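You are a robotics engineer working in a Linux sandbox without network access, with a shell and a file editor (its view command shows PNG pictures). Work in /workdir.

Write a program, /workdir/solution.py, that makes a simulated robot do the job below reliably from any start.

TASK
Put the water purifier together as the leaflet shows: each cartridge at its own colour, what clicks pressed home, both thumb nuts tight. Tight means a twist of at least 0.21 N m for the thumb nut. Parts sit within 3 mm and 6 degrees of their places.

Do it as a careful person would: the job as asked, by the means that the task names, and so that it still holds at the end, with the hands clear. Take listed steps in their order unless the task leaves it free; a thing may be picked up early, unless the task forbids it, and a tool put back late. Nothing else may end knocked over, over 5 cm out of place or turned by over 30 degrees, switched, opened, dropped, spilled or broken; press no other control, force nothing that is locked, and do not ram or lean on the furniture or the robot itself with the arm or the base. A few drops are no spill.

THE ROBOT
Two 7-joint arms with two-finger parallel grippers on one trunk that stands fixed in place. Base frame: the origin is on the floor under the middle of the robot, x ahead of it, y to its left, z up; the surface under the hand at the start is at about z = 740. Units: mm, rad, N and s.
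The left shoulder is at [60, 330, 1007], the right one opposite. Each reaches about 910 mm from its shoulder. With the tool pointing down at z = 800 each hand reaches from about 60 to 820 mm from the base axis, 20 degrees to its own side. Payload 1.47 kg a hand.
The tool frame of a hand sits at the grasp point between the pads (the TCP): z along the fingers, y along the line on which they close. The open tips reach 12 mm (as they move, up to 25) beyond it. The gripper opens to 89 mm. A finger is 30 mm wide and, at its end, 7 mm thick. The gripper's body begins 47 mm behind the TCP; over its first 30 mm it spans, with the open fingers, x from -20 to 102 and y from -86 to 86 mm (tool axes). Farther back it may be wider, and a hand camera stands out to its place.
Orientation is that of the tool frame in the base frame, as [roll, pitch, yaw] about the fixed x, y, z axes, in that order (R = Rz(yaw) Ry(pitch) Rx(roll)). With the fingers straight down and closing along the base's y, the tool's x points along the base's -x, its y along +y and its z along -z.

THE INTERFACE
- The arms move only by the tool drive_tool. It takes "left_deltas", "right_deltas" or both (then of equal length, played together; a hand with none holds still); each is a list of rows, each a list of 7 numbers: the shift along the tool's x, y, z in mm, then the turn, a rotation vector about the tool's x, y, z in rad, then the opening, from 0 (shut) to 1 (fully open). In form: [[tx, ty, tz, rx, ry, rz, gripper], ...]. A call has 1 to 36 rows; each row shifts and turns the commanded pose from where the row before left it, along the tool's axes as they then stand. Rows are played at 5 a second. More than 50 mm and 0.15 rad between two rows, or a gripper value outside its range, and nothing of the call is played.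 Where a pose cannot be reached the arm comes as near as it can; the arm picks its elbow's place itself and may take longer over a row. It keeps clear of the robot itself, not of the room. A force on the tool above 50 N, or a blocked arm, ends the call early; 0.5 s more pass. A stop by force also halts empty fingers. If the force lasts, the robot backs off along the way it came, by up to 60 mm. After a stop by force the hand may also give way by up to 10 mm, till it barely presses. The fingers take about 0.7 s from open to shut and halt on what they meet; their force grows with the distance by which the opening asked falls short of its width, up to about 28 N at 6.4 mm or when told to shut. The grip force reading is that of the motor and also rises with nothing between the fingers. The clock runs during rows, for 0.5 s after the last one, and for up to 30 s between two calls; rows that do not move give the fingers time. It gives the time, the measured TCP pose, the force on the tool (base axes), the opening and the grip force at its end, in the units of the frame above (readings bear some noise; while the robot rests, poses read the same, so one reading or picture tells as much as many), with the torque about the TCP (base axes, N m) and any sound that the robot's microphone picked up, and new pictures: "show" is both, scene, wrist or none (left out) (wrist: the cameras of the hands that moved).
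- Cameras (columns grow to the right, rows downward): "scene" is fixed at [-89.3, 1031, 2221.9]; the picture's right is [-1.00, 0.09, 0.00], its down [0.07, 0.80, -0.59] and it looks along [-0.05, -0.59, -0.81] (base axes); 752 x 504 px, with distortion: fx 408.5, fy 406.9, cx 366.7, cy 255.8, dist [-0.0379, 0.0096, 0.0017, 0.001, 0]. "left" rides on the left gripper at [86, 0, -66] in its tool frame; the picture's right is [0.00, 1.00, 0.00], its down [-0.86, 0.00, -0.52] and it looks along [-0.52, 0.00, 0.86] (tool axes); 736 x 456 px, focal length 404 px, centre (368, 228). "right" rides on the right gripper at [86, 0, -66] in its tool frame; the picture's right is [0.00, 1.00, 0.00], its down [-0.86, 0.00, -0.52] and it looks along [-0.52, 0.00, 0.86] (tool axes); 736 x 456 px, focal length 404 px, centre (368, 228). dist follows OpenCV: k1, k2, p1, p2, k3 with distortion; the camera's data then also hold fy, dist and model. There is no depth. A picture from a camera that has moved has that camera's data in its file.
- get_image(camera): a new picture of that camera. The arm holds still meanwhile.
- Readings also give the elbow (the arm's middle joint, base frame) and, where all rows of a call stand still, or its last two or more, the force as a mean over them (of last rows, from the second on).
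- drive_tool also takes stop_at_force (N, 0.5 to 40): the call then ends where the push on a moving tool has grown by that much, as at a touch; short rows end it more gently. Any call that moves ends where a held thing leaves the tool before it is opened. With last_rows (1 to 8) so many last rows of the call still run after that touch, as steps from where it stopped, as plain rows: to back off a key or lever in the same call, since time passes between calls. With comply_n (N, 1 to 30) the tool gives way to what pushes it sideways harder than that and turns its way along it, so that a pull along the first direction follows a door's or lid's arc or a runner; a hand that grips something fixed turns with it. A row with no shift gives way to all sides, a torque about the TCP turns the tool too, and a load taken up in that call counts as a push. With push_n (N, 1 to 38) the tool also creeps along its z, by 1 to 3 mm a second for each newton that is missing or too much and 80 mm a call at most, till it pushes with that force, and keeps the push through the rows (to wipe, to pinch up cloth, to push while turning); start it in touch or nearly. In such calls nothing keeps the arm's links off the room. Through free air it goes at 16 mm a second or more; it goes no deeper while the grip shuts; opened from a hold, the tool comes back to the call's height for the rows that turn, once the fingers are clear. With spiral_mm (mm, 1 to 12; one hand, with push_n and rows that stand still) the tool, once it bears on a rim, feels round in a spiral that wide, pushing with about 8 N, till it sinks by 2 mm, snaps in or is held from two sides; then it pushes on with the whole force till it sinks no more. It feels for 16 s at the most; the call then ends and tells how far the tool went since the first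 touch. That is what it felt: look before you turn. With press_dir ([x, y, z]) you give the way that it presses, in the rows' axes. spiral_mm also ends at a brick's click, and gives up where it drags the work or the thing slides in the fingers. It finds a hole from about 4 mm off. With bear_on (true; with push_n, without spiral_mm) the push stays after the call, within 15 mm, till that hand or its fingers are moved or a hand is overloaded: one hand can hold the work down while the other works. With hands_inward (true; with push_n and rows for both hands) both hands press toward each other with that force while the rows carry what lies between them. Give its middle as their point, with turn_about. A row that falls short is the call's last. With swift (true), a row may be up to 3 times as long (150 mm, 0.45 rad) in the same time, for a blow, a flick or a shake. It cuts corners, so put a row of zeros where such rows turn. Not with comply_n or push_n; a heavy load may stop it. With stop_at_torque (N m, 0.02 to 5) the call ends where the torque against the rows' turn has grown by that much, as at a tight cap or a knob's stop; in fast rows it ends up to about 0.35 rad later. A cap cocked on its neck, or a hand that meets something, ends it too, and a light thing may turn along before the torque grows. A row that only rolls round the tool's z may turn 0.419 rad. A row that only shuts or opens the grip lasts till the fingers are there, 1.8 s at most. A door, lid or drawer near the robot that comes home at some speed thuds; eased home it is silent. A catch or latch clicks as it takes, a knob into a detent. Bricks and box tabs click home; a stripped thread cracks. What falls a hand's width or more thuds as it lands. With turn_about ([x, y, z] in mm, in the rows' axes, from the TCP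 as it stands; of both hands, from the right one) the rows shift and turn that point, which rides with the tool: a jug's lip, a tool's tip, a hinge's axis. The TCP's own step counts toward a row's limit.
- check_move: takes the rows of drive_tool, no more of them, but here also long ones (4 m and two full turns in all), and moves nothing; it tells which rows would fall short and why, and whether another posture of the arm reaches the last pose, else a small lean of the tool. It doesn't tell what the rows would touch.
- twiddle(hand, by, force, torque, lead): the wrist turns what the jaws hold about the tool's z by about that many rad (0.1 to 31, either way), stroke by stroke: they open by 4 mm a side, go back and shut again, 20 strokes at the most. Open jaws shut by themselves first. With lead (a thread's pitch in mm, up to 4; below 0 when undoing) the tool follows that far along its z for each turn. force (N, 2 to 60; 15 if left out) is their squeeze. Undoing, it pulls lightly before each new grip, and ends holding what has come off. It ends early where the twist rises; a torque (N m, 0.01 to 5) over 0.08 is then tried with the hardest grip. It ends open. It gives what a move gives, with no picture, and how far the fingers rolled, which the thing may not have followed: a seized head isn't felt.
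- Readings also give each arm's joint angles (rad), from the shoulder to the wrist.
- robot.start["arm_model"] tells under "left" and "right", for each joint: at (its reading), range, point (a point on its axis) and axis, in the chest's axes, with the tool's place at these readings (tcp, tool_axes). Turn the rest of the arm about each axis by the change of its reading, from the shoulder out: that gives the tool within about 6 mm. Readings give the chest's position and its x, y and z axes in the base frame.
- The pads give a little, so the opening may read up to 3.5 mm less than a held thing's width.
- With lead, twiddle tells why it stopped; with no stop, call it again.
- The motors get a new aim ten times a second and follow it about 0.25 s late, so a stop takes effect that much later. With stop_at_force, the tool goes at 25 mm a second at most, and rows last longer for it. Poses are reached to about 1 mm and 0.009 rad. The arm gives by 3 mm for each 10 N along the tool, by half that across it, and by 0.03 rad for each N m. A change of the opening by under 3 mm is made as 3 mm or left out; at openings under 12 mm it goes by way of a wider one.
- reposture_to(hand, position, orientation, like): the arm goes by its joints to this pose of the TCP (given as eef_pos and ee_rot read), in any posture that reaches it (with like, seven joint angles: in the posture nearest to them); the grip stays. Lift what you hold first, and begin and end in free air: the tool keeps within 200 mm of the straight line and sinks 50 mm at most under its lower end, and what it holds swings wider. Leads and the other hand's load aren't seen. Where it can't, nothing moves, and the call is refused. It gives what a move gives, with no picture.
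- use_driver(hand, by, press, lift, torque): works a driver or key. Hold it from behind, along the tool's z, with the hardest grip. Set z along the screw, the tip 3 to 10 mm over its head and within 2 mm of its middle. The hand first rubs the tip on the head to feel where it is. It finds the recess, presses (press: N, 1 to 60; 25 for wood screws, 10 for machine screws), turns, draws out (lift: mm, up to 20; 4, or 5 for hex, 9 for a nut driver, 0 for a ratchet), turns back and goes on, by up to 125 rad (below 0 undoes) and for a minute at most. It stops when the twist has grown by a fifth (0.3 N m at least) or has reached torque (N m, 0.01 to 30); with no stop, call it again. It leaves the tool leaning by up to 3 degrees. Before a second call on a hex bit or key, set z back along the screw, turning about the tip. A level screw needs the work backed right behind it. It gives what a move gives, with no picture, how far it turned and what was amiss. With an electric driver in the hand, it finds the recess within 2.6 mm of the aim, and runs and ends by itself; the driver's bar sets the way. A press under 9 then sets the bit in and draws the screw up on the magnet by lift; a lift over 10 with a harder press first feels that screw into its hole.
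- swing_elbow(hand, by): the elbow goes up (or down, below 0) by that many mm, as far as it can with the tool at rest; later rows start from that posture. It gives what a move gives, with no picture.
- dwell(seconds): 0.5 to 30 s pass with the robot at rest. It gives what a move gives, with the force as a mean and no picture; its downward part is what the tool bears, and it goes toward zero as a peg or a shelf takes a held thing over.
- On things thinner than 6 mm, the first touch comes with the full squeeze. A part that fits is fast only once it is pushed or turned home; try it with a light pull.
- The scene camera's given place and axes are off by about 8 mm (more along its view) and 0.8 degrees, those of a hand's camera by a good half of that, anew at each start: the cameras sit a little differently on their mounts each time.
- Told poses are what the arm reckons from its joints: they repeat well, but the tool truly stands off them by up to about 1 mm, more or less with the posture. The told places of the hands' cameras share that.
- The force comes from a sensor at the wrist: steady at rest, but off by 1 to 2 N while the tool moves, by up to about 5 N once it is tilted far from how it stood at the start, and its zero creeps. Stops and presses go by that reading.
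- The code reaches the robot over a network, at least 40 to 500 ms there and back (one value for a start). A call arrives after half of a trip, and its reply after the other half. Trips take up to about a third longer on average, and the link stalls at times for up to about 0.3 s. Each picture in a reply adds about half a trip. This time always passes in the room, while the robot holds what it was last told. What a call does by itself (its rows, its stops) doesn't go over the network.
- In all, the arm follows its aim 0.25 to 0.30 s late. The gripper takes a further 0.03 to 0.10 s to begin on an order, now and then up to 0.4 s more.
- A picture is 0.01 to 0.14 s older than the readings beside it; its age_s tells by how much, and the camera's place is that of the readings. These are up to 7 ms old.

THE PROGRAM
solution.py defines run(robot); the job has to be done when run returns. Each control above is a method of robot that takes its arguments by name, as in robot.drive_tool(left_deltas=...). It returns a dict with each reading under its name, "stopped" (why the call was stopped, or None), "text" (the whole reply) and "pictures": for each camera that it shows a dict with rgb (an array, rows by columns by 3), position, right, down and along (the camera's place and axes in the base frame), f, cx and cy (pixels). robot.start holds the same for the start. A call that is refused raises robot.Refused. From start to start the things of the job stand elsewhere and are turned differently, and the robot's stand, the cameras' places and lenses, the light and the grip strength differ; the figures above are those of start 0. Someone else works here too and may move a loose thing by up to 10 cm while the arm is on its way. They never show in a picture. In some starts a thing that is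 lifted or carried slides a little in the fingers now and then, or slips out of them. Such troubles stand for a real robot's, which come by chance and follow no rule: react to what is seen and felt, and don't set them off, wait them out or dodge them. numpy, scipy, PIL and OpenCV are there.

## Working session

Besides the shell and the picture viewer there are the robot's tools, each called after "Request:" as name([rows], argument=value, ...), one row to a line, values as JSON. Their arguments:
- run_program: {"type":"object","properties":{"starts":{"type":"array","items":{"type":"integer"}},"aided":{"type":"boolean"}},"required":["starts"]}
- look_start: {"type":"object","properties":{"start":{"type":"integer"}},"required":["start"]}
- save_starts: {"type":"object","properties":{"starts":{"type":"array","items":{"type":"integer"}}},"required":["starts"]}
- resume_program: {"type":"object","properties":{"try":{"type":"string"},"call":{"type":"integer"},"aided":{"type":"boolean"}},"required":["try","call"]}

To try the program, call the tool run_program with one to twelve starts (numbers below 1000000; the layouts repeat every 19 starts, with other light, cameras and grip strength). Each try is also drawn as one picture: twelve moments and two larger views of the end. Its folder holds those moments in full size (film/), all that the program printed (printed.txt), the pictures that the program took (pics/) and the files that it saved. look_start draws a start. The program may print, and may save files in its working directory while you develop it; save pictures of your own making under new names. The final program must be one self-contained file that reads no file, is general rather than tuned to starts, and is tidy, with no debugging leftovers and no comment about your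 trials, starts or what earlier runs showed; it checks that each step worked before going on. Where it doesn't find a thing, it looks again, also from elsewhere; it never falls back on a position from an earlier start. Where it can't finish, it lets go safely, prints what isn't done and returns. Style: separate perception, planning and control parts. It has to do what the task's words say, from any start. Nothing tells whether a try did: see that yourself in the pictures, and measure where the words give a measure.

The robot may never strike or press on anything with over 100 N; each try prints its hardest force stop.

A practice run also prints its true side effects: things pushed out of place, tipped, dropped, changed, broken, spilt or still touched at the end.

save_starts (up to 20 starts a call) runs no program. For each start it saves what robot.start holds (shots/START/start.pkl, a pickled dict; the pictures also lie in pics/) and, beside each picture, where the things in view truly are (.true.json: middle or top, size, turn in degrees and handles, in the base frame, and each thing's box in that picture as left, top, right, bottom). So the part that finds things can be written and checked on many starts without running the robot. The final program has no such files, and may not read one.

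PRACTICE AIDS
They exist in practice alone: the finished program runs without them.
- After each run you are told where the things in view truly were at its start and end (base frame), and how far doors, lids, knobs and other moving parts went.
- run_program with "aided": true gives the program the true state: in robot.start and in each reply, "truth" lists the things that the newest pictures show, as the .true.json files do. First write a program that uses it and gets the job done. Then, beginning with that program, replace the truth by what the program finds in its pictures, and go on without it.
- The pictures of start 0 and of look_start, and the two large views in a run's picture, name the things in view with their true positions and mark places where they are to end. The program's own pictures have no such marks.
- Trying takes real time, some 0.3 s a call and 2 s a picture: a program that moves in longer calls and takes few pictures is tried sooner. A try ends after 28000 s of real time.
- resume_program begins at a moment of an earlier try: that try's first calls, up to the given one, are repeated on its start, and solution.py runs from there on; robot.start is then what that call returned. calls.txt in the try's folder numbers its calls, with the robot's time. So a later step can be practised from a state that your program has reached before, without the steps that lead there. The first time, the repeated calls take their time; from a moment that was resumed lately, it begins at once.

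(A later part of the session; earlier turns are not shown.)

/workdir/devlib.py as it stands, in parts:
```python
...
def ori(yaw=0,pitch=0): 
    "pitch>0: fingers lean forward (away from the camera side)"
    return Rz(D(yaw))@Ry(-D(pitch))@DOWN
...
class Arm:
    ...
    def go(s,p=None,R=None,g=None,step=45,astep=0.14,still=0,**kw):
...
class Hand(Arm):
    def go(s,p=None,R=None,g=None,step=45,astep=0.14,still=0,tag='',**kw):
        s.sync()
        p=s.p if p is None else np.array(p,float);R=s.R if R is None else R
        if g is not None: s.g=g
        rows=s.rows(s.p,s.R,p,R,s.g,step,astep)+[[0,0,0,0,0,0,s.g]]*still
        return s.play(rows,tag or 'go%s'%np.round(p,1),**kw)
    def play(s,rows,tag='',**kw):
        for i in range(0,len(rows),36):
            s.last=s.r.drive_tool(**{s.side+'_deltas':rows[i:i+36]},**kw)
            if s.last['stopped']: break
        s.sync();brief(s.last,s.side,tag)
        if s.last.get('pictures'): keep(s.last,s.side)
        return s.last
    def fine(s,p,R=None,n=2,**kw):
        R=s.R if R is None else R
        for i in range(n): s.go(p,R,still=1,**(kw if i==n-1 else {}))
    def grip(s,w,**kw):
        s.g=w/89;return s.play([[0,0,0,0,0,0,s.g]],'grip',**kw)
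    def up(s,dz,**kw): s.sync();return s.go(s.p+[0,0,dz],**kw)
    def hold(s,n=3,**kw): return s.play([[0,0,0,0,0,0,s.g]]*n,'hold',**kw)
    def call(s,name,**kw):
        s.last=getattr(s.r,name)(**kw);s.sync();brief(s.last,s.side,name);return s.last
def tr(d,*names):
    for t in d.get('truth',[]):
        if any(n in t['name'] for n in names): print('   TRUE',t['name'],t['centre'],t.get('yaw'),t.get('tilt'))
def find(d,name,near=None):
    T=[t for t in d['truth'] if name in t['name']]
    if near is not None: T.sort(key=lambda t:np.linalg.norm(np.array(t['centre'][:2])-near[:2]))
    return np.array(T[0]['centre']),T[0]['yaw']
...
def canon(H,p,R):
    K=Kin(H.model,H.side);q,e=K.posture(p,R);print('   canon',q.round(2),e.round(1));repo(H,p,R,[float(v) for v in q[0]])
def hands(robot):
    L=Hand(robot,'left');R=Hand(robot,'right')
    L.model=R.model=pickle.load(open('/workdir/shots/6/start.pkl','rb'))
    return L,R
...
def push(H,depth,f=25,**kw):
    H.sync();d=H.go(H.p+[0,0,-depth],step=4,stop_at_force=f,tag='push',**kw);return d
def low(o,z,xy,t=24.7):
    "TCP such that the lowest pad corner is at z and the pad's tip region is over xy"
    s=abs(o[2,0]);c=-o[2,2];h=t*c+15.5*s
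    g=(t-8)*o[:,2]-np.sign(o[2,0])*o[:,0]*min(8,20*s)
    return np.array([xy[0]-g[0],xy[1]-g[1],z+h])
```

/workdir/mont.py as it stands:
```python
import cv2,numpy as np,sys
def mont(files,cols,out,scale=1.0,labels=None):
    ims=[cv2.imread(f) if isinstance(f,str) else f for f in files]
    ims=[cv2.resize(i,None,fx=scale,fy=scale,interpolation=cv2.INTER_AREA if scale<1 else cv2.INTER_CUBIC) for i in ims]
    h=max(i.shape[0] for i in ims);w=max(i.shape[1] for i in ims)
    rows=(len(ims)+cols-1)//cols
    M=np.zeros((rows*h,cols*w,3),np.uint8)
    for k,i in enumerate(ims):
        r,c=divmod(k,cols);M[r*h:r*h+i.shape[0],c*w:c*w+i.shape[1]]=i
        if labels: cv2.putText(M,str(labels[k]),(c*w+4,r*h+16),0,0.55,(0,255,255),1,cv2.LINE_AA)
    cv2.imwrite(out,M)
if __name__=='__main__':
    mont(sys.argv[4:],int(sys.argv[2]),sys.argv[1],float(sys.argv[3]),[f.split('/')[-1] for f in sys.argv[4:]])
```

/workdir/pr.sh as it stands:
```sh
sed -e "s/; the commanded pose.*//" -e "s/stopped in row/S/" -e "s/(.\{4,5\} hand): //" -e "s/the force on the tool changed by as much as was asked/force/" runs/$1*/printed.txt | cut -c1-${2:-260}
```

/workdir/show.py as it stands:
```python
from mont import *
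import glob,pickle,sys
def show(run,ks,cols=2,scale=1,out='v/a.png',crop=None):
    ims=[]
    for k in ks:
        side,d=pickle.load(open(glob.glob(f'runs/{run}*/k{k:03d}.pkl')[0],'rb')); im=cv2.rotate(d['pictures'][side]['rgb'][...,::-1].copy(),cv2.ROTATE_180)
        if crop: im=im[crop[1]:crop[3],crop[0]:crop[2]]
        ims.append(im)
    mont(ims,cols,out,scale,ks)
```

Request:
resume_program(try="runs/013_start6", call=78, aided=true)

```text
start 6: the program ran to its end; ended at 240 s after 45 calls; force stops 0; side effects: filter bar is still touched; picture: runs/014_start6/film.png
truly, at the start (base frame, mm): clamp bar middle [755.0, 65.0, 764.0], turned -90.0 degrees; drip grid middle [524.0, -266.0, 759.0], turned 117.0 degrees; sediment cartridge middle [695.0, 385.0, 799.0], turned -90.0 degrees; carbon cartridge middle [605.0, 300.0, 799.0], turned -90.0 degrees; membrane cartridge middle [605.0, 385.0, 799.0], turned -90.0 degrees; mineral cartridge middle [694.0, 273.0, 772.0], turned -27.0 degrees; link piece middle [772.0, -308.0, 759.0], turned 146.0 degrees; link piece middle [712.0, -210.0, 759.0], turned -12.0 degrees; thumb nut middle [434.0, 231.0, 747.0], turned -161.0 degrees; thumb nut middle [539.0, 335.0, 756.0], turned 46.0 degrees; spout middle [605.0, -250.0, 800.0], turned -90.0 degrees; flow knob middle [666.0, -316.0, 760.0], turned -95.0 degrees; purifier base middle [609.0, 65.0, 823.0], turned -90.0 degrees; brown purifier board middle [655.0, 65.0, 751.0], turned -90.0 degrees
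truly, at the end (base frame, mm): clamp bar middle [644.0, 65.0, 874.0], turned -90.0 degrees; drip grid middle [524.0, -266.0, 759.0], turned 117.0 degrees; sediment cartridge middle [645.0, 155.0, 812.0], turned -90.0 degrees; carbon cartridge middle [646.0, 95.0, 812.0], turned -89.0 degrees; membrane cartridge middle [645.0, 35.0, 812.0], turned -90.0 degrees; mineral cartridge middle [644.0, -24.0, 812.0], turned 11.0 degrees; link piece middle [736.0, -252.0, 759.0], turned 171.0 degrees; link piece middle [707.0, -222.0, 759.0], turned -10.0 degrees; thumb nut middle [434.0, 231.0, 747.0], turned -161.0 degrees; thumb nut middle [539.0, 335.0, 756.0], turned 46.0 degrees; spout middle [605.0, -249.0, 800.0], turned -90.0 degrees; flow knob middle [666.0, -316.0, 760.0], turned -95.0 degrees; purifier base middle [609.0, 65.0, 823.0], turned -90.0 degrees; brown purifier board middle [655.0, 65.0, 751.0], turned -90.0 degrees; purifier leaflet middle [928.0, 65.0, 873.0], turned -90.0 degrees
truly, parts that move: hall end sliding door slides from 660 (shut) to 0 (open) mm: 0 at the start, 0 to 0 on the way, 0 at the end
 TRUE link piece [707.0, -222.0, 759.0] -10.0 0
go[ 400. -330. 1050.] t 216.6 p [399.9, -329.8, 1050.1] [3.138, -0.002, 2.093] F [-0.1, 0.1, -0.4] T [-0.02, -0.04, 0.0] w 45.2 0.0 []
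   canon [[ 0.19  0.82  0.    0.94  0.62  1.3  -1.52]] [0.]
reposture_to t 219.7 p [725.5, 68.0, 982.3] [-3.14, -0.611, -1.572] F [-0.1, -0.4, -0.2] T [0.02, -0.02, 0.01] w 60.0 0.0 []
   q [0.171, 0.819, 0.051, 0.941, 0.583, 1.295, -1.504]
go[755.   68.  852.1] t 221.2 p [754.2, 68.7, 852.2] [-3.138, -0.611, -1.572] F [-0.2, -0.5, 0.0] T [0.04, -0.02, 0.01] w 49.2 0.1 []
go[755.   68.  782.1] t 224.6 p [754.8, 68.7, 782.1] [3.133, -0.611, -1.567] F [0.1, -0.5, -0.1] T [0.04, 0.02, -0.01] w 49.2 0.0 []
go[755.   68.  782.1] t 225.6 p [754.3, 67.5, 782.3] [-3.14, -0.611, -1.573] F [0.0, -0.5, -0.5] T [0.0, 0.01, 0.0] w 49.2 0.0 []
go[755.   68.  782.1] t 226.6 p [755.4, 67.3, 782.5] [-3.14, -0.611, -1.573] F [-0.1, -0.3, -0.1] T [0.0, -0.01, 0.01] w 49.2 0.0 []
grip t 227.7 p [755.8, 68.3, 782.1] [-3.138, -0.611, -1.573] F [-0.4, -0.4, 0.0] T [0.1, -0.02, 0.05] w 26.0 27.5 []
go[755.8  68.3 822.1] t 228.5 p [754.2, 68.4, 819.1] [3.136, -0.609, -1.569] F [-0.6, -0.6, -3.2] T [-0.07, -0.05, 0.02] w 26.0 28.2 []
hold t 229.7 p [755.4, 68.0, 822.0] [-3.14, -0.611, -1.572] F [-0.4, -0.7, -1.4] T [0.04, -0.05, 0.03] w 26.0 27.2 []
   TRUE clamp bar [756.0, 64.0, 804.0] -90.0 0
go[735.   68.  942.1] t 231.7 p [735.4, 66.7, 941.2] [-3.14, -0.61, -1.573] F [0.1, -0.7, -1.4] T [0.05, 0.01, -0.01] w 26.0 28.2 []
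go[645.   68.  942.1] t 233.7 p [645.8, 67.2, 943.1] [3.14, -0.611, -1.569] F [-0.2, -0.6, -1.7] T [0.01, -0.02, 0.01] w 26.0 27.9 []
go[645.   68.  924.1] t 234.7 p [644.8, 68.6, 924.3] [3.14, -0.611, -1.569] F [-0.3, -0.5, -1.2] T [0.04, -0.03, 0.02] w 26.0 27.6 []
go[645.   68.  924.1] t 236.4 p [644.8, 68.6, 924.4] [3.14, -0.611, -1.569] F [-0.3, -0.6, -1.2] T [0.05, -0.03, 0.02] w 26.0 27.0 []
   TRUE clamp bar [645.0, 65.0, 906.0] -90.0 0
   TRUE purifier base [609.0, 65.0, 823.0] -90.0 0
push t 239.1 p [645.3, 67.9, 892.5] [-3.141, -0.612, -1.569] F [0.0, -0.6, -0.3] T [-0.15, -0.01, 0.0] w 26.0 28.4 ["stopped in row 10 (left hand): the force on the tool changed by as much as was asked; the commanded pose now lies on the row's line, as far along as the tool got"]
hold t 240.1 p [644.1, 68.7, 892.6] [-3.141, -0.612, -1.571] F [0.8, -1.4, -1.3] T [0.02, -0.1, 0.2] w 26.0 28.3 []
   TRUE clamp bar [644.0, 65.0, 874.0] -90.0 0
   TRUE purifier base [609.0, 65.0, 823.0] -90.0 0
```

```bash
cd /workdir && bash pr.sh 014 | sed -n '1,52p'|cut -c1-200; python -c "
from show import *
show('014',range(1,16),4,.55)"
```

```text
   canon [[ 0.03  0.86  0.    0.82 -0.    1.45 -2.52]] [0.]
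reposture_to t 158.8 p [742.7, -308.0, 946.3] [-3.14, -0.002, 2.546] F [-0.2, 0.6, -0.1] T [-0.07, -0.04, 0.0] w 88.8 0.1 []
   q [0.033, 0.873, -0.002, 0.81, 0.0, 1.461, -2.513]
go[ 772.  -308.   846.7] t 160.4 p [771.8, -307.6, 847.3] [-3.14, 0.0, 2.546] F [-0.6, 0.1, -0.4] T [-0.01, -0.1, 0.0] w 48.8 0.1 []
go[ 772.  -308.   776.7] t 163.8 p [771.6, -307.8, 776.1] [3.14, 0.005, 2.555] F [-0.4, 0.6, -0.3] T [-0.08, -0.06, 0.0] w 48.8 0.1 []
go[ 772.  -308.   776.7] t 164.8 p [772.7, -307.8, 777.2] [-3.138, -0.001, 2.546] F [0.1, 0.3, -0.8] T [-0.03, 0.01, 0.0] w 48.8 0.0 []
grip t 166.0 p [772.8, -307.8, 777.2] [-3.138, -0.001, 2.546] F [-0.3, 0.2, -0.7] T [-0.03, -0.05, 0.0] w 0.0 19.9 []
go[ 772.8 -307.8  837.2] t 167.1 p [771.9, -308.8, 836.7] [-3.138, -0.001, 2.546] F [-0.8, 0.3, -0.6] T [-0.04, -0.11, 0.0] w 0.0 20.6 []
go[ 620. -200.  960.] t 169.9 p [620.6, -200.8, 959.6] [3.141, -0.007, 1.569] F [-0.1, 0.4, -0.4] T [-0.05, -0.03, 0.0] w 0.0 20.6 []
go[645.    5.  970.2] t 172.4 p [644.3, 5.7, 970.9] [-3.14, -0.002, 1.572] F [-0.4, 0.4, -0.4] T [-0.06, -0.07, 0.0] w 0.0 20.7 []
go[645.    5.  898.2] t 173.6 p [644.8, 4.2, 897.8] [-3.142, 0.005, 1.573] F [-0.1, 0.1, -0.4] T [-0.01, -0.03, 0.0] w 0.0 20.3 []
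go[645.    5.  898.2] t 174.6 p [645.6, 4.7, 898.8] [3.14, -0.003, 1.572] F [-0.2, 0.4, -0.8] T [-0.06, -0.04, 0.0] w 0.0 20.5 []
   TRUE link piece [729.0, -263.0, 759.0] 147.0 0
   TRUE link piece [712.0, -210.0, 759.0] -12.0 0
push t 175.8 p [645.2, 4.9, 886.8] [3.14, -0.003, 1.572] F [-0.2, 0.2, -0.4] T [-0.02, -0.03, 0.0] w 0.0 20.6 []
push t 178.5 p [647.6, 7.7, 875.7] [3.131, -0.002, 1.571] F [0.0, 0.3, 0.3] T [-0.03, -0.01, 0.01] w 0.0 20.8 ["S 11 force
hold t 179.3 p [647.9, 7.8, 875.7] [3.128, -0.003, 1.571] F [-1.4, 0.7, 2.0] T [-0.1, -0.01, -0.01] w 0.0 20.5 []
   TRUE link piece [729.0, -263.0, 759.0] 147.0 0
   TRUE link piece [712.0, -210.0, 759.0] -12.0 0
grip t 180.5 p [648.0, 8.0, 874.7] [3.126, -0.003, 1.569] F [-0.2, 0.6, -0.1] T [-0.1, -0.04, 0.0] w 44.8 0.1 []
go[648.    8.  944.7] t 181.6 p [648.3, 7.3, 945.0] [3.124, -0.005, 1.569] F [-0.2, 0.5, -0.1] T [-0.06, -0.05, 0.0] w 44.8 0.1 []
   TRUE link piece [729.0, -263.0, 759.0] 147.0 0
   TRUE link piece [712.0, -210.0, 759.0] -12.0 0
   canon [[ 0.23  0.41 -0.    1.7  -0.29  0.66  0.63]] [0.]
reposture_to t 184.3 p [711.9, -210.2, 951.4] [3.14, -0.438, -0.206] F [-0.2, 0.7, -0.3] T [-0.08, -0.06, -0.05] w 44.8 0.0 []
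   q [0.229, 0.405, -0.009, 1.698, -0.288, 0.658, 0.623]
go[ 712.2 -210.   850.9] t 185.7 p [711.8, -209.8, 850.2] [3.14, -0.436, -0.206] F [0.0, 0.2, -0.1] T [-0.02, -0.01, -0.02] w 48.8 0.0 []
go[ 712.2 -210.   780.9] t 189.2 p [713.5, -209.4, 796.1] [3.138, -0.436, -0.215] F [0.3, 0.8, 0.9] T [-0.07, 0.07, -0.04] w 48.8 0.0 ["S 4 force
go[ 712.2 -210.   780.9] t 190.1 p [715.4, -214.2, 794.2] [3.14, -0.45, -0.213] F [-0.8, -3.4, 15.1] T [-0.51, 0.17, -0.09] w 50.8 4.5 []
grip t 195.7 p [715.0, -207.0, 792.3] [-3.117, -0.447, -0.211] F [-0.5, 3.4, 11.8] T [0.08, 0.0, -0.03] w 15.6 23.8 []
go[ 715.  -207.   852.3] t 196.7 p [712.2, -209.1, 840.4] [-3.136, -0.436, -0.209] F [0.1, 1.3, -0.3] T [-0.14, -0.02, -0.08] w 0.0 22.2 []
go[ 620. -200.  960.] t 200.1 p [619.9, -200.7, 959.9] [3.138, -0.434, 1.571] F [-0.2, 0.5, -0.2] T [-0.05, -0.03, 0.0] w 0.0 22.1 []
go[645.  125.2 974.4] t 203.0 p [645.8, 124.5, 976.0] [-3.141, -0.438, 1.573] F [0.0, 0.1, -0.1] T [0.0, -0.01, 0.01] w 0.0 22.2 []
go[645.  125.2 902.4] t 205.0 p [643.8, 125.8, 901.1] [3.142, -0.436, 1.573] F [-0.3, 0.3, -0.6] T [0.01, -0.04, 0.0] w 0.0 23.0 []
go[645.  125.2 902.4] t 206.0 p [644.9, 125.9, 902.7] [3.142, -0.438, 1.573] F [-0.3, 0.1, -0.7] T [0.03, -0.05, -0.01] w 0.0 23.0 []
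   TRUE link piece [736.0, -252.0, 759.0] 171.0 0
   TRUE link piece [707.0, -222.0, 759.0] -10.0 0
push t 207.3 p [644.5, 126.1, 890.7] [-3.14, -0.436, 1.564] F [-0.3, 0.2, -0.2] T [0.0, -0.05, 0.0] w 0.0 22.6 []
push t 210.5 p [646.5, 124.9, 873.9] [-3.117, -0.433, 1.555] F [-0.9, -0.7, 0.6] T [-0.05, -0.05, 0.0] w 0.0 22.2 ["S 12 force
hold t 211.2 p [646.5, 125.2, 874.2] [-3.119, -0.433, 1.557] F [-0.1, -0.9, 0.2] T [0.02, -0.03, 0.0] w 0.0 22.9 []
   TRUE link piece [736.0, -252.0, 759.0] 171.0 0
   TRUE link piece [707.0, -222.0, 759.0] -10.0 0
grip t 212.5 p [646.9, 125.7, 873.4] [-3.12, -0.435, 1.557] F [-0.2, 0.0, 0.0] T [0.02, -0.04, 0.0] w 45.2 0.1 []
go[646.9 125.7 943.4] t 213.4 p [646.5, 125.5, 943.1] [-3.12, -0.433, 1.557] F [-0.3, 0.2, -0.6] T [0.0, -0.04, -0.01] w 45.2 0.0 []
   TRUE link piece [736.0, -252.0, 759.0] 171.0 0
   TRUE link piece [707.0, -222.0, 759.0] -10.0 0
go[ 400. -330. 1050.] t 216.6 p [399.9, -329.8, 1050.1] [3.138, -0.002, 2.093] F [-0.1, 0.1, -0.4] T [-0.02, -0.04, 0.0] w 45.2 0.0 []
   canon [[ 0.19  0.82  0.    0.94  0.62  1.3  -1.52]] [0.]
reposture_to t 219.7 p [725.5, 68.0, 982.3] [-3.14, -0.611, -1.572] F [-0.1, -0.4, -0.2] T [0.02, -0.02, 0.01] w 60.0 0.0 []
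   q [0.171, 0.819, 0.051, 0.941, 0.583, 1.295, -1.504]
go[755.   68.  852.1] t 221.2 p [754.2, 68.7, 852.2] [-3.138, -0.611, -1.572] F [-0.2, -0.5, 0.0] T [0.04, -0.02, 0.01] w 49.2 0.1 []
go[755.   68.  782.1] t 224.6 p [754.8, 68.7, 782.1] [3.133, -0.611, -1.567] F [0.1, -0.5, -0.1] T [0.04, 0.02, -0.01] w 49.2 0.0 []
```

View /workdir/v/a.png

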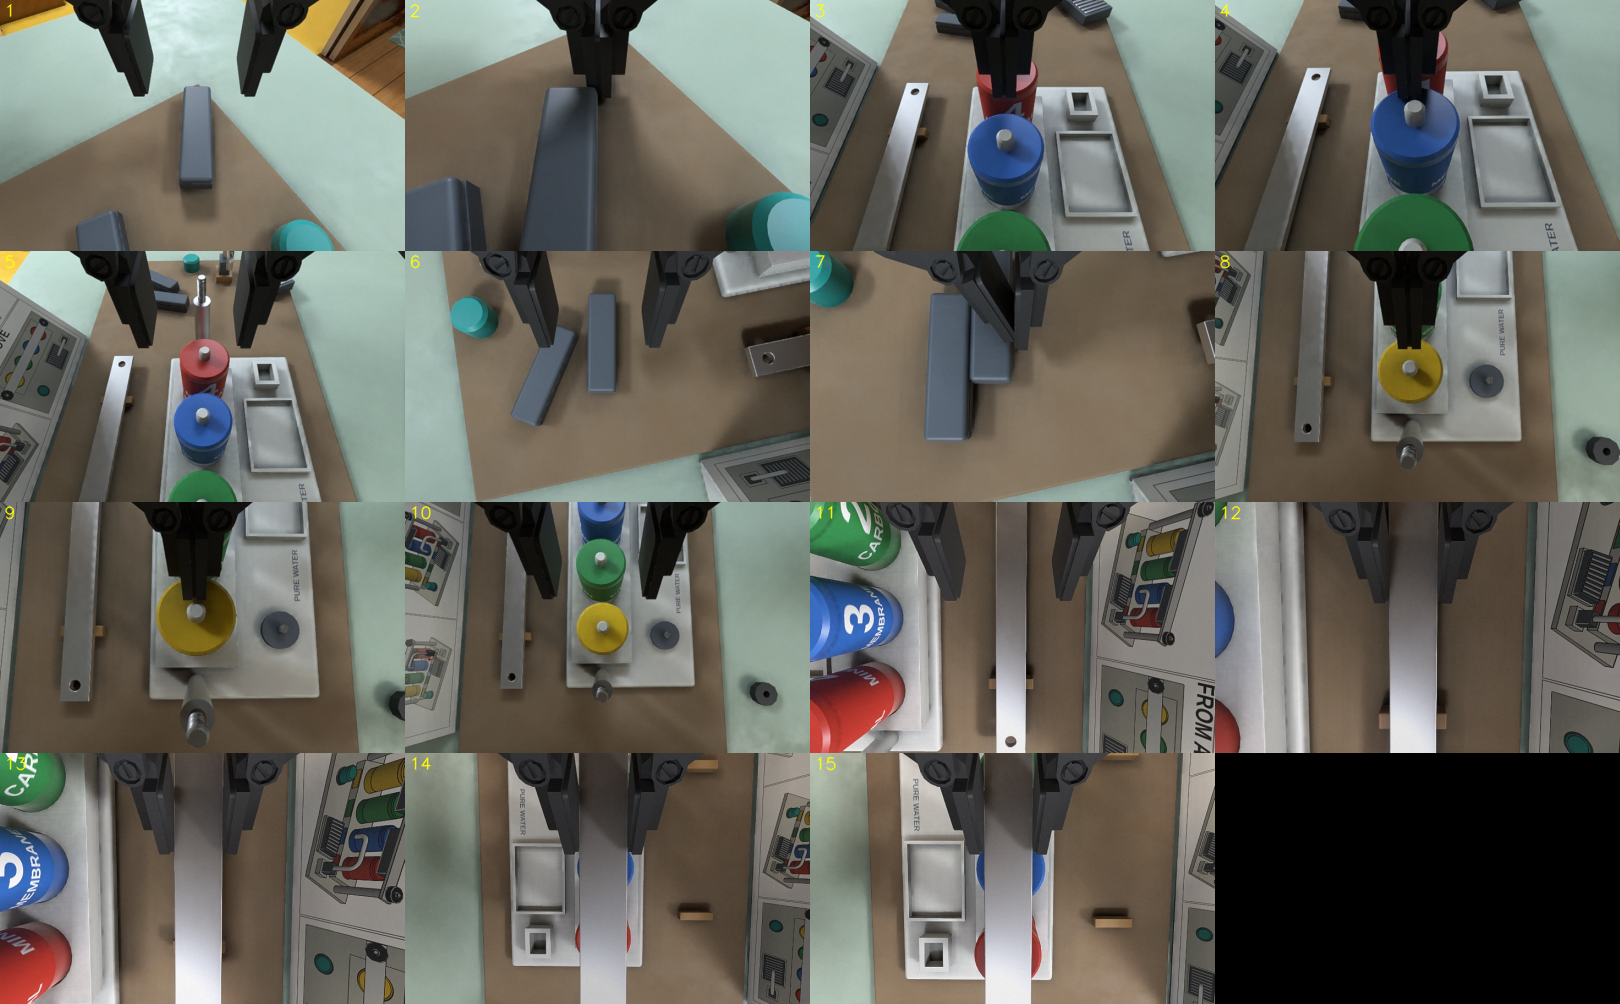

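```bash
cd /workdir && cat > solution.py <<'E'
import sys; sys.path.insert(0,'/workdir')
from devlib import *
def run(robot):
    L,R=hands(robot)
    for c,yaw0,pitch,y in(([772,-308],-60,0,5),([712,-210],-192,-25,125)):
        for n in range(3):
            if n==0:
                o=ori(yaw0,pitch);p=low(o,752,c);canon(R,p+[-30,0,170],o)
            R.hold(1,show='wrist')
            c,yaw=find(R.last,'link',np.array(c));yaw=(yaw-yaw0+90)%180-90+yaw0;print(c,yaw)
            o=ori(yaw,pitch);p=low(o,752,c);R.go(p+[0,0,40],o,g=.5,still=1,show='wrist');tr(R.last,'link')
            if np.linalg.norm(find(R.last,'link',c)[0]-c)>3: R.up(80);continue
            R.go(p,o,step=20,stop_at_force=10);R.grip(0,show='wrist');R.up(60)
            if abs(R.last['right_gripper_width']-24)<2: break
            R.grip(45)
        o=ori(-90,pitch);p=low(o,749.5+103+3,[645,y])
        R.go([620,-200,960],o);R.go(p+[0,0,90],o);R.fine(p+[0,0,18],o,show='wrist');tr(R.last,'link')
        push(R,20,6);tr(R.hold(1,show='wrist'),'link');push(R,45,28,comply_n=3);R.hold(1,show='wrist');tr(R.last,'link');R.grip(45);R.up(70,show='wrist');tr(R.last,'link')
    R.go([400,-330,1050],ori(-60,0))
    o=ori(90,-35);p=low(o,753,[755,65])
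    canon(L,p+[-30,0,200],o);L.go(p+[0,0,70],o,g=.55,still=1)
    L.go(p,o,step=20,stop_at_force=10);L.fine(p,o);L.grip(0);L.up(40)
    L.go(p+[-20,0,160],o);L.go(p+[-110,0,160],o);L.fine(p+[-110,0,142],o,show='wrist');tr(L.last,'bar','base')
    push(L,40,6);L.hold(2,show='wrist');tr(L.last,'bar','base');L.grip(45);L.up(80,show='wrist');tr(L.last,'bar','link')
    o=ori(90,0);p=low(o,752,[539,335])
    canon(L,p+[0,0,200],o);L.go(p+[0,0,50],o,g=.55,still=1,show='wrist');L.go(p,o,step=20,stop_at_force=10);L.grip(0,show='wrist');L.up(180)
    p=low(o,900,[645,205]);L.go(p+[0,0,30],o);L.fine(p+[0,0,6],o,show='wrist');tr(L.last,'nut')
    push(L,25,4);tr(L.hold(1,show='wrist'),'nut')
    for i in range(2):
        L.call('twiddle',hand='left',by=6.3,lead=2,torque=.3);print(L.last['left_joint angles']);tr(L.hold(1,show='wrist'),'nut','bar')
E
```

```text
(no output)
```

Request:
resume_program(try="runs/013_start6", call=78, aided=true)

```text
start 6: the program ran to its end; ended at 314 s after 65 calls; force stops 0; side effects: filter nut1 is still touched; picture: runs/015_start6/film.png
truly, at the start (base frame, mm): clamp bar middle [755.0, 65.0, 764.0], turned -90.0 degrees; drip grid middle [524.0, -266.0, 759.0], turned 117.0 degrees; sediment cartridge middle [695.0, 385.0, 799.0], turned -90.0 degrees; carbon cartridge middle [605.0, 300.0, 799.0], turned -90.0 degrees; membrane cartridge middle [605.0, 385.0, 799.0], turned -90.0 degrees; mineral cartridge middle [694.0, 273.0, 772.0], turned -27.0 degrees; link piece middle [772.0, -308.0, 759.0], turned 146.0 degrees; link piece middle [712.0, -210.0, 759.0], turned -12.0 degrees; thumb nut middle [434.0, 231.0, 747.0], turned -161.0 degrees; thumb nut middle [539.0, 335.0, 756.0], turned 46.0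 degrees; spout middle [605.0, -250.0, 800.0], turned -90.0 degrees; flow knob middle [666.0, -316.0, 760.0], turned -95.0 degrees; purifier base middle [609.0, 65.0, 823.0], turned -90.0 degrees; brown purifier board middle [655.0, 65.0, 751.0], turned -90.0 degrees
truly, at the end (base frame, mm): clamp bar middle [645.0, 66.0, 874.0], turned -90.0 degrees; drip grid middle [524.0, -266.0, 759.0], turned 117.0 degrees; sediment cartridge middle [646.0, 155.0, 812.0], turned -90.0 degrees; carbon cartridge middle [646.0, 95.0, 812.0], turned -89.0 degrees; link piece middle [645.0, 125.0, 861.0], turned 90.0 degrees; thumb nut middle [434.0, 231.0, 747.0], turned -161.0 degrees; thumb nut middle [645.0, 205.0, 890.0], turned 44.0 degrees; spout middle [605.0, -249.0, 800.0], turned -90.0 degrees; flow knob middle [666.0, -316.0, 760.0], turned -95.0 degrees; purifier base middle [609.0, 65.0, 823.0], turned -90.0 degrees; brown purifier board middle [655.0, 65.0, 751.0], turned -90.0 degrees; purifier leaflet middle [928.0, 65.0, 873.0], turned -90.0 degrees; blue shorts middle [620.0, 591.0, 777.0], its own corners (two of the hem, then the upper outer ends) [[609.0, 546.0, 745.0], [739.0, 555.0, 745.0], [738.0, 659.0, 750.0], [590.0, 685.0, 746.0]], the middle of its top edge [695.0, 612.0, 745.0], 18% lying open; washing basket middle [640.0, 598.0, 780.0], turned 0.0 degrees
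truly, parts that move: hall end sliding door slides from 660 (shut) to 0 (open) mm: 0 at the start, 0 to 0 on the way, 0 at the end
1 []
   q [0.01, 0.024, -0.023, 1.984, 0.007, 1.131, -1.585]
go[539.  335.  826.7] t 241.4 p [538.9, 335.5, 826.3] [-3.14, 0.004, -1.569] F [-0.3, -0.5, -0.1] T [0.05, -0.05, 0.0] w 49.2 0.1 []
go[539.  335.  776.7] t 244.0 p [539.2, 334.7, 777.3] [3.136, 0.003, -1.578] F [-0.5, -0.6, -0.1] T [0.06, -0.08, -0.01] w 49.2 0.2 []
grip t 245.0 p [538.9, 334.7, 777.1] [3.136, 0.003, -1.578] F [-0.2, -0.5, -0.2] T [0.05, -0.03, 0.0] w 30.0 27.7 []
go[538.9 334.7 957.1] t 246.4 p [537.7, 335.0, 957.2] [3.134, 0.003, -1.578] F [-0.4, -0.4, -0.5] T [0.04, -0.05, -0.01] w 30.0 28.3 []
go[645.  205.  954.7] t 248.6 p [645.8, 206.3, 955.2] [-3.138, 0.0, -1.569] F [-0.2, -0.5, -0.3] T [0.06, -0.03, 0.0] w 30.0 28.4 []
go[645.  205.  930.7] t 249.6 p [644.4, 204.7, 931.3] [-3.14, 0.0, -1.569] F [-0.3, -0.5, -0.3] T [0.06, -0.05, -0.01] w 30.0 27.1 []
go[645.  205.  930.7] t 250.6 p [645.7, 205.4, 930.5] [-3.14, 0.0, -1.569] F [-0.3, -0.8, -0.3] T [0.1, -0.05, 0.0] w 30.0 28.2 []
   TRUE thumb nut [434.0, 231.0, 747.0] -161.0 0
   TRUE thumb nut [646.0, 205.0, 910.0] 47.0 1
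push t 252.5 p [645.3, 204.8, 913.0] [-3.138, 0.0, -1.569] F [-0.2, -1.0, 0.2] T [0.14, -0.06, -0.01] w 30.0 28.3 ["stopped in row 7 (left hand): the force on the tool changed by as much as was asked; the commanded pose now lies on the row's line, as far along as the tool got"]
hold t 253.3 p [645.3, 204.8, 913.0] [-3.138, 0.0, -1.569] F [0.0, -0.7, 0.2] T [0.1, -0.05, -0.01] w 30.0 28.1 []
   TRUE thumb nut [434.0, 231.0, 747.0] -161.0 0
   TRUE thumb nut [646.0, 205.0, 892.0] 47.0 0
twiddle t 282.3 p [645.4, 204.6, 912.1] [3.136, 0.003, -1.593] F [-0.5, -0.4, -0.2] T [0.03, -0.08, 0.01] w 44.8 0.1 ['fingers rolled: 6.301', 'strokes: 4']
[0.066, 0.49, 0.182, 1.545, -0.098, 1.121, -1.323]
hold t 283.4 p [645.4, 204.6, 912.2] [3.136, 0.003, -1.593] F [-0.4, -0.3, -0.2] T [0.02, -0.06, 0.01] w 30.0 28.0 []
   TRUE clamp bar [645.0, 66.0, 874.0] -90.0 0
   TRUE thumb nut [434.0, 231.0, 747.0] -161.0 0
   TRUE thumb nut [646.0, 205.0, 891.0] 45.0 0
twiddle t 312.2 p [645.0, 204.6, 910.5] [3.14, 0.011, -1.609] F [-0.2, -0.7, -0.2] T [0.08, -0.03, 0.0] w 44.8 0.1 ['fingers rolled: 6.301', 'strokes: 4']
[0.031, 0.492, 0.23, 1.553, -0.131, 1.114, -1.314]
hold t 313.7 p [645.3, 204.6, 910.6] [3.14, 0.011, -1.609] F [-0.4, -0.8, -0.3] T [0.09, -0.08, 0.0] w 30.0 27.9 []
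   TRUE clamp bar [645.0, 66.0, 874.0] -90.0 0
   TRUE thumb nut [434.0, 231.0, 747.0] -161.0 0
   TRUE thumb nut [645.0, 205.0, 890.0] 44.0 0
```

```bash
cd /workdir && bash pr.sh 015 420| grep -v -E "^   (q|canon)" | sed -e 's/ T \[[^]]*\]//' | cut -c1-330 | sed -n '1,58p'; python -c "
from show import *
show('015',range(1,25),5,.45)"
```

```text
reposture_to t 158.8 p [742.3, -307.8, 946.7] [-3.14, 0.0, 2.094] F [0.0, 0.5, 0.1] w 88.8 0.1 []
hold t 159.6 p [742.0, -307.9, 946.4] [-3.14, 0.002, 2.096] F [-0.2, 0.4, 0.1] w 88.8 0.0 []
[ 772. -308.  759.] -34.0
go[ 772.  -308.   816.7] t 161.2 p [771.5, -307.2, 816.3] [3.142, 0.0, 2.552] F [0.0, 0.5, -0.3] w 44.4 0.0 []
   TRUE link piece [729.0, -263.0, 759.0] 147.0 0
   TRUE link piece [712.0, -210.0, 759.0] -12.0 0
go[ 771.5 -307.2  896.3] t 162.4 p [771.0, -308.2, 896.7] [3.138, 0.003, 2.55] F [-0.6, 0.7, 0.1] w 44.4 0.0 []
hold t 163.3 p [770.8, -308.2, 896.9] [3.138, 0.002, 2.55] F [-0.1, 0.5, -0.6] w 44.4 0.1 []
[ 729. -263.  759.] -33.0
go[ 729.  -263.   816.7] t 164.8 p [729.8, -262.7, 817.3] [-3.14, -0.003, 2.56] F [-0.2, 0.0, -0.7] w 44.4 0.0 []
   TRUE link piece [729.0, -263.0, 759.0] 147.0 0
   TRUE link piece [712.0, -210.0, 759.0] -12.0 0
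go[ 729.  -263.   776.7] t 167.0 p [730.0, -262.7, 776.8] [3.14, 0.003, 2.569] F [-0.4, 0.6, 0.2] w 44.4 0.0 []
grip t 168.2 p [729.6, -262.7, 776.3] [3.14, 0.002, 2.569] F [-0.3, 0.2, -0.2] w 24.0 28.1 []
go[ 729.6 -262.7  836.3] t 169.2 p [729.5, -263.5, 835.7] [3.142, 0.002, 2.569] F [-0.9, 0.0, -1.4] w 24.0 27.6 []
go[ 620. -200.  960.] t 172.2 p [619.9, -198.9, 961.0] [3.142, -0.003, 1.573] F [-0.1, 0.8, -0.4] w 24.0 28.1 []
go[645.    5.  970.2] t 174.5 p [645.7, 4.5, 970.5] [-3.14, 0.0, 1.571] F [-0.3, 0.6, -0.5] w 24.0 28.0 []
go[645.    5.  898.2] t 175.7 p [644.6, 4.4, 898.0] [-3.14, 0.0, 1.571] F [-0.2, 0.7, -0.7] w 24.0 28.0 []
go[645.    5.  898.2] t 176.7 p [645.7, 5.4, 898.5] [-3.14, 0.0, 1.571] F [-0.1, 0.3, -0.7] w 24.0 27.7 []
   TRUE link piece [646.0, 6.0, 881.0] 90.0 0
   TRUE link piece [712.0, -210.0, 759.0] -12.0 0
push t 178.7 p [645.2, 4.6, 879.9] [3.14, 0.002, 1.569] F [-0.4, -0.5, 0.4] w 24.0 27.8 ["S 5 force
hold t 179.4 p [645.3, 4.8, 879.9] [-3.142, 0.004, 1.569] F [-0.7, -2.0, 0.3] w 24.0 27.7 []
   TRUE link piece [646.0, 5.0, 863.0] 90.0 0
   TRUE link piece [712.0, -210.0, 759.0] -12.0 0
push t 181.7 p [644.9, 4.3, 878.6] [3.131, 0.0, 1.567] F [-2.7, -1.0, 0.6] w 24.0 28.1 ['heard: snap', "S 9 force
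hold t 182.5 p [644.9, 4.3, 878.6] [3.131, 0.0, 1.567] F [-2.5, -1.1, 0.9] w 24.0 28.0 []
   TRUE link piece [645.0, 5.0, 861.0] 90.0 0
   TRUE link piece [712.0, -210.0, 759.0] -12.0 0
grip t 183.7 p [645.8, 4.7, 877.7] [3.131, 0.0, 1.567] F [-0.3, 0.4, 0.0] w 45.2 0.0 []
go[645.8   4.7 947.7] t 184.7 p [644.9, 3.7, 947.1] [3.131, 0.0, 1.567] F [0.1, 0.8, -2.0] w 45.2 0.1 []
   TRUE link piece [645.0, 5.0, 861.0] 90.0 0
   TRUE link piece [712.0, -210.0, 759.0] -12.0 0
reposture_to t 187.4 p [681.9, -210.2, 951.7] [3.139, -0.433, -0.208] F [0.0, 0.6, -0.5] w 45.2 0.1 []
hold t 188.2 p [681.9, -210.2, 951.6] [3.138, -0.433, -0.206] F [0.0, 0.5, -0.6] w 45.2 0.0 []
[ 712. -210.  759.] -192.0
go[ 712.2 -210.   820.9] t 189.6 p [712.7, -209.6, 820.8] [-3.136, -0.435, -0.211] F [0.4, 0.7, -0.2] w 45.2 0.1 []
   TRUE link piece [645.0, 5.0, 861.0] 90.0 0
   TRUE link piece [712.0, -210.0, 759.0] -12.0 0
go[ 712.2 -210.   780.9] t 191.8 p [712.3, -209.8, 781.1] [3.138, -0.438, -0.21] F [0.4, 0.3, 0.0] w 45.2 0.1 []
grip t 193.0 p [712.0, -210.1, 780.8] [3.138, -0.436, -0.209] F [0.3, 0.4, 0.0] w 24.0 27.7 []
go[ 712.  -210.1  840.8] t 194.8 p [713.0, -210.6, 840.2] [3.138, -0.436, -0.209] F [0.1, 0.1, -1.0] w 24.0 28.0 []
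go[ 620. -200.  960.] t 197.9 p [619.5, -199.4, 959.8] [3.137, -0.44, 1.571] F [0.2, 0.8, -0.8] w 24.0 28.0 []
go[645.  125.2 974.4] t 200.1 p [646.1, 123.7, 974.2] [-3.14, -0.431, 1.567] F [0.5, -0.3, 0.5] w 24.0 27.7 []
go[645.  125.2 902.4] t 201.3 p [644.0, 126.5, 902.2] [3.135, -0.438, 1.573] F [-0.5, 0.4, -0.5] w 24.0 27.5 []
go[645.  125.2 902.4] t 202.3 p [645.4, 125.4, 901.6] [-3.138, -0.438, 1.569] F [0.0, 0.2, -0.3] w 24.0 27.6 []
   TRUE link piece [645.0, 5.0, 861.0] 90.0 0
   TRUE link piece [645.0, 125.0, 880.0] 90.0 0
push t 203.9 p [645.4, 125.3, 884.3] [3.14, -0.44, 1.571] F [-0.2, 0.4, 2.5] w 24.0 28.1 []
hold t 204.7 p [645.4, 125.2, 884.3] [3.14, -0.44, 1.571] F [-0.2, 0.1, 2.9] w 24.0 27.8 []
   TRUE link piece [645.0, 5.0, 861.0] 90.0 0
   TRUE link piece [646.0, 124.0, 862.0] 90.0 0
push t 207.1 p [645.0, 125.0, 882.7] [3.133, -0.461, 1.574] F [-1.6, 0.9, -0.3] w 24.0 27.9 ['heard: snap', "S 9 force
hold t 207.8 p [645.0, 125.0, 882.7] [3.134, -0.459, 1.574] F [-5.9, -3.2, 2.0] w 24.0 28.3 []
   TRUE link piece [645.0, 5.0, 861.0] 90.0 0
   TRUE link piece [645.0, 125.0, 861.0] 90.0 0
grip t 209.7 p [645.1, 124.9, 882.7] [3.134, -0.459, 1.574] F [-0.3, 0.3, -0.4] w 45.2 0.1 []
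go[645.1 124.9 952.7] t 210.8 p [645.8, 125.2, 951.8] [3.134, -0.459, 1.574] F [-0.6, 0.6, -0.5] w 45.2 0.2 []
```

View /workdir/v/a.png

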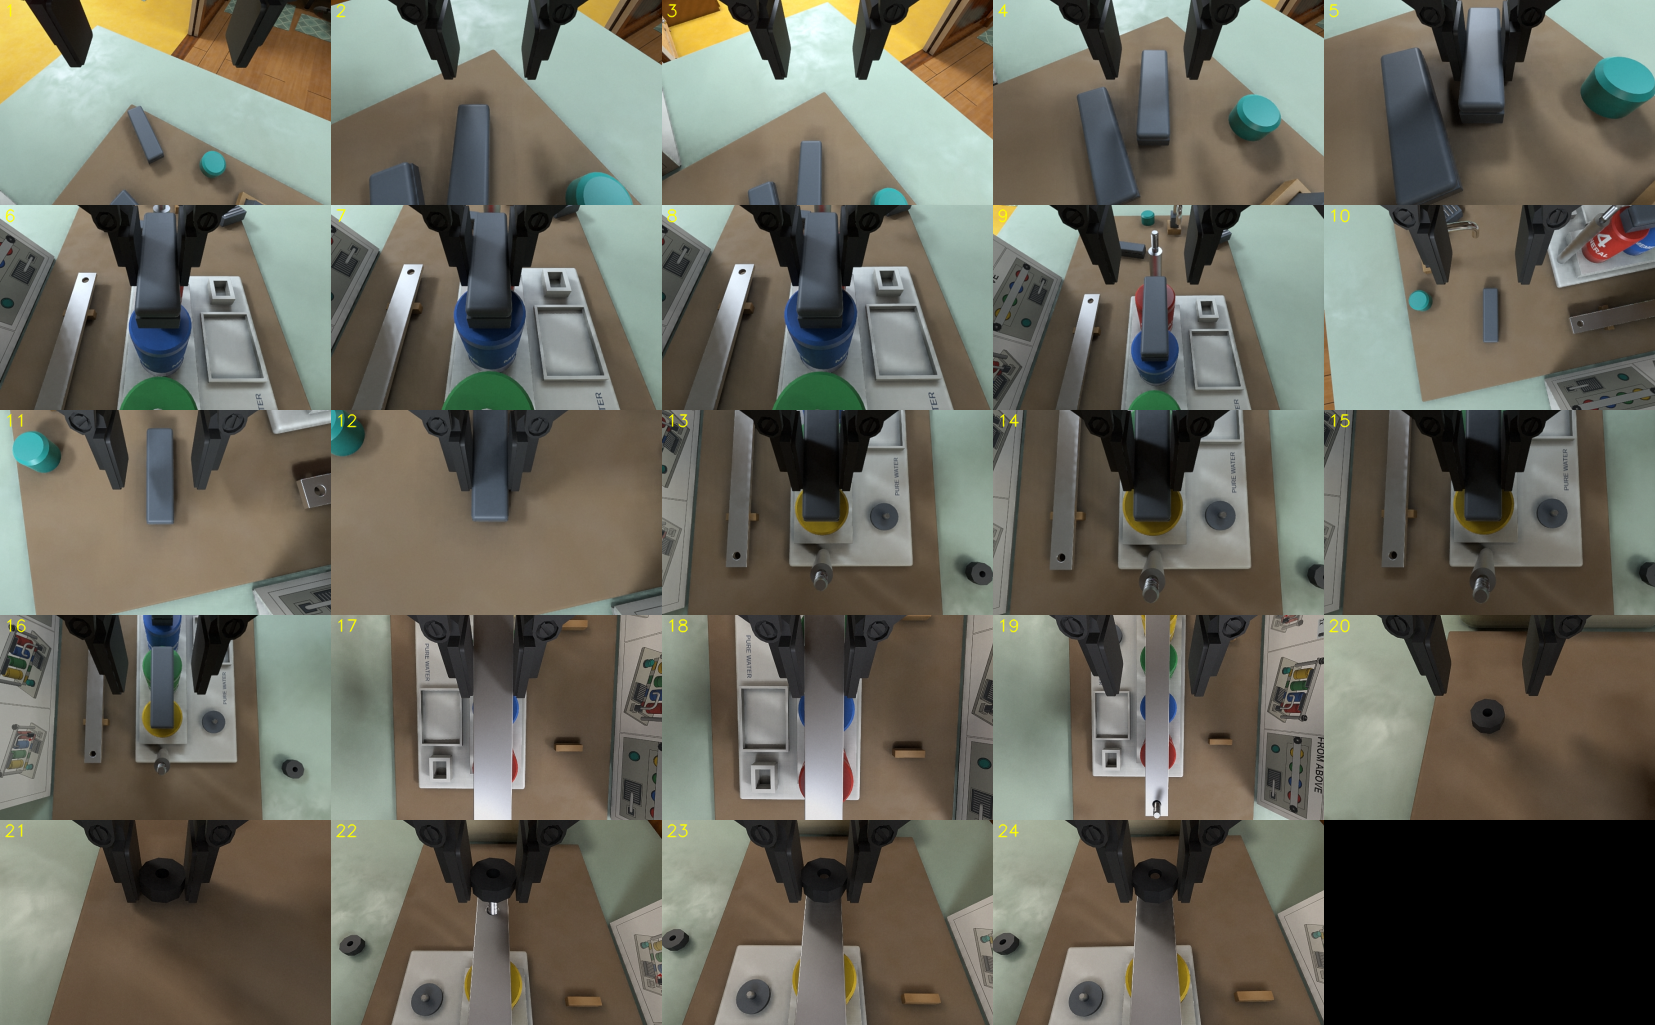

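```bash
cd /workdir && tail -2 runs/015_start6/calls.txt; cat > solution.py <<'E'
import sys; sys.path.insert(0,'/workdir')
from devlib import *
def run(robot):
    L,R=hands(robot)
    print(L.last['text'])
    for i in range(3):
        d=L.call('twiddle',hand='left',by=31,lead=1.25,torque=.3);print(L.last['left_joint angles'])
        if float(d['fingers rolled'])<30: break
    print(d['text'],[k for k in d])
    L.g=.5;tr(L.hold(1,show='wrist'),'nut','bar')
    L.call('twiddle',hand='left',by=1,lead=1.25,torque=.3)
    L.grip(0);L.play([[0,0,0,0,0,.02,0]]*8,stop_at_torque=.3);L.hold(2);L.grip(45);L.up(60,show='wrist');tr(L.last,'nut','bar','base')
    L.go([400,330,1050],ori(60,0))
E
```

```text
142 312.2 s twiddle
143 313.7 s drive_tool
```

```bash
cd /workdir && cat > solution.py <<'E'
import sys; sys.path.insert(0,'/workdir')
from devlib import *
def run(robot):
    L,R=hands(robot)
    for i in range(3):
        d=L.call('twiddle',hand='left',by=31,lead=1.25,torque=.3);print(L.last['left_joint angles'])
        if 'fingers rolled: 3' not in d['text']: break
    print(d['text'],[k for k in d])
    L.g=.5;tr(L.hold(1,show='wrist'),'nut','bar')
    L.grip(0);L.play([[0,0,0,0,0,.03,0]]*8,stop_at_torque=.3);L.hold(2);L.grip(45);L.up(60,show='wrist');tr(L.last,'nut','bar','base')
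    L.go([400,480,1050],ori(90,0))
    o=ori(-90,0);p=low(o,743,[434,231])
    canon(R,p+[0,0,200],o);R.go(p+[0,0,50],o,g=.55,still=1,show='wrist');tr(R.last,'nut');R.go(p,o,step=20,stop_at_force=10);R.grip(0,show='wrist');R.up(190)
    p=low(o,900,[645,-75]);R.go(p+[0,0,30],o);R.fine(p+[0,0,6],o,show='wrist');tr(R.last,'nut')
    push(R,25,4);tr(R.hold(1,show='wrist'),'nut')
    for i in range(9):
        q7=R.last['right_joint angles'][6]
        a=(2.75-q7);n=int(np.ceil(a/.41));dz=1.25*a/6.283
        R.g=0;d=R.play([[0,0,dz/n,0,0,a/n,0]]*n,'turn',stop_at_torque=.15);print(R.last['right_joint angles'])
        if d['stopped']: break
        R.grip(42);a=-5.4;n=14
        R.play([[0,0,0,0,0,a/n,R.g]]*n,'back');R.grip(0)
    tr(R.hold(1,show='wrist'),'nut','base')
E
```

```text
(no output)
```

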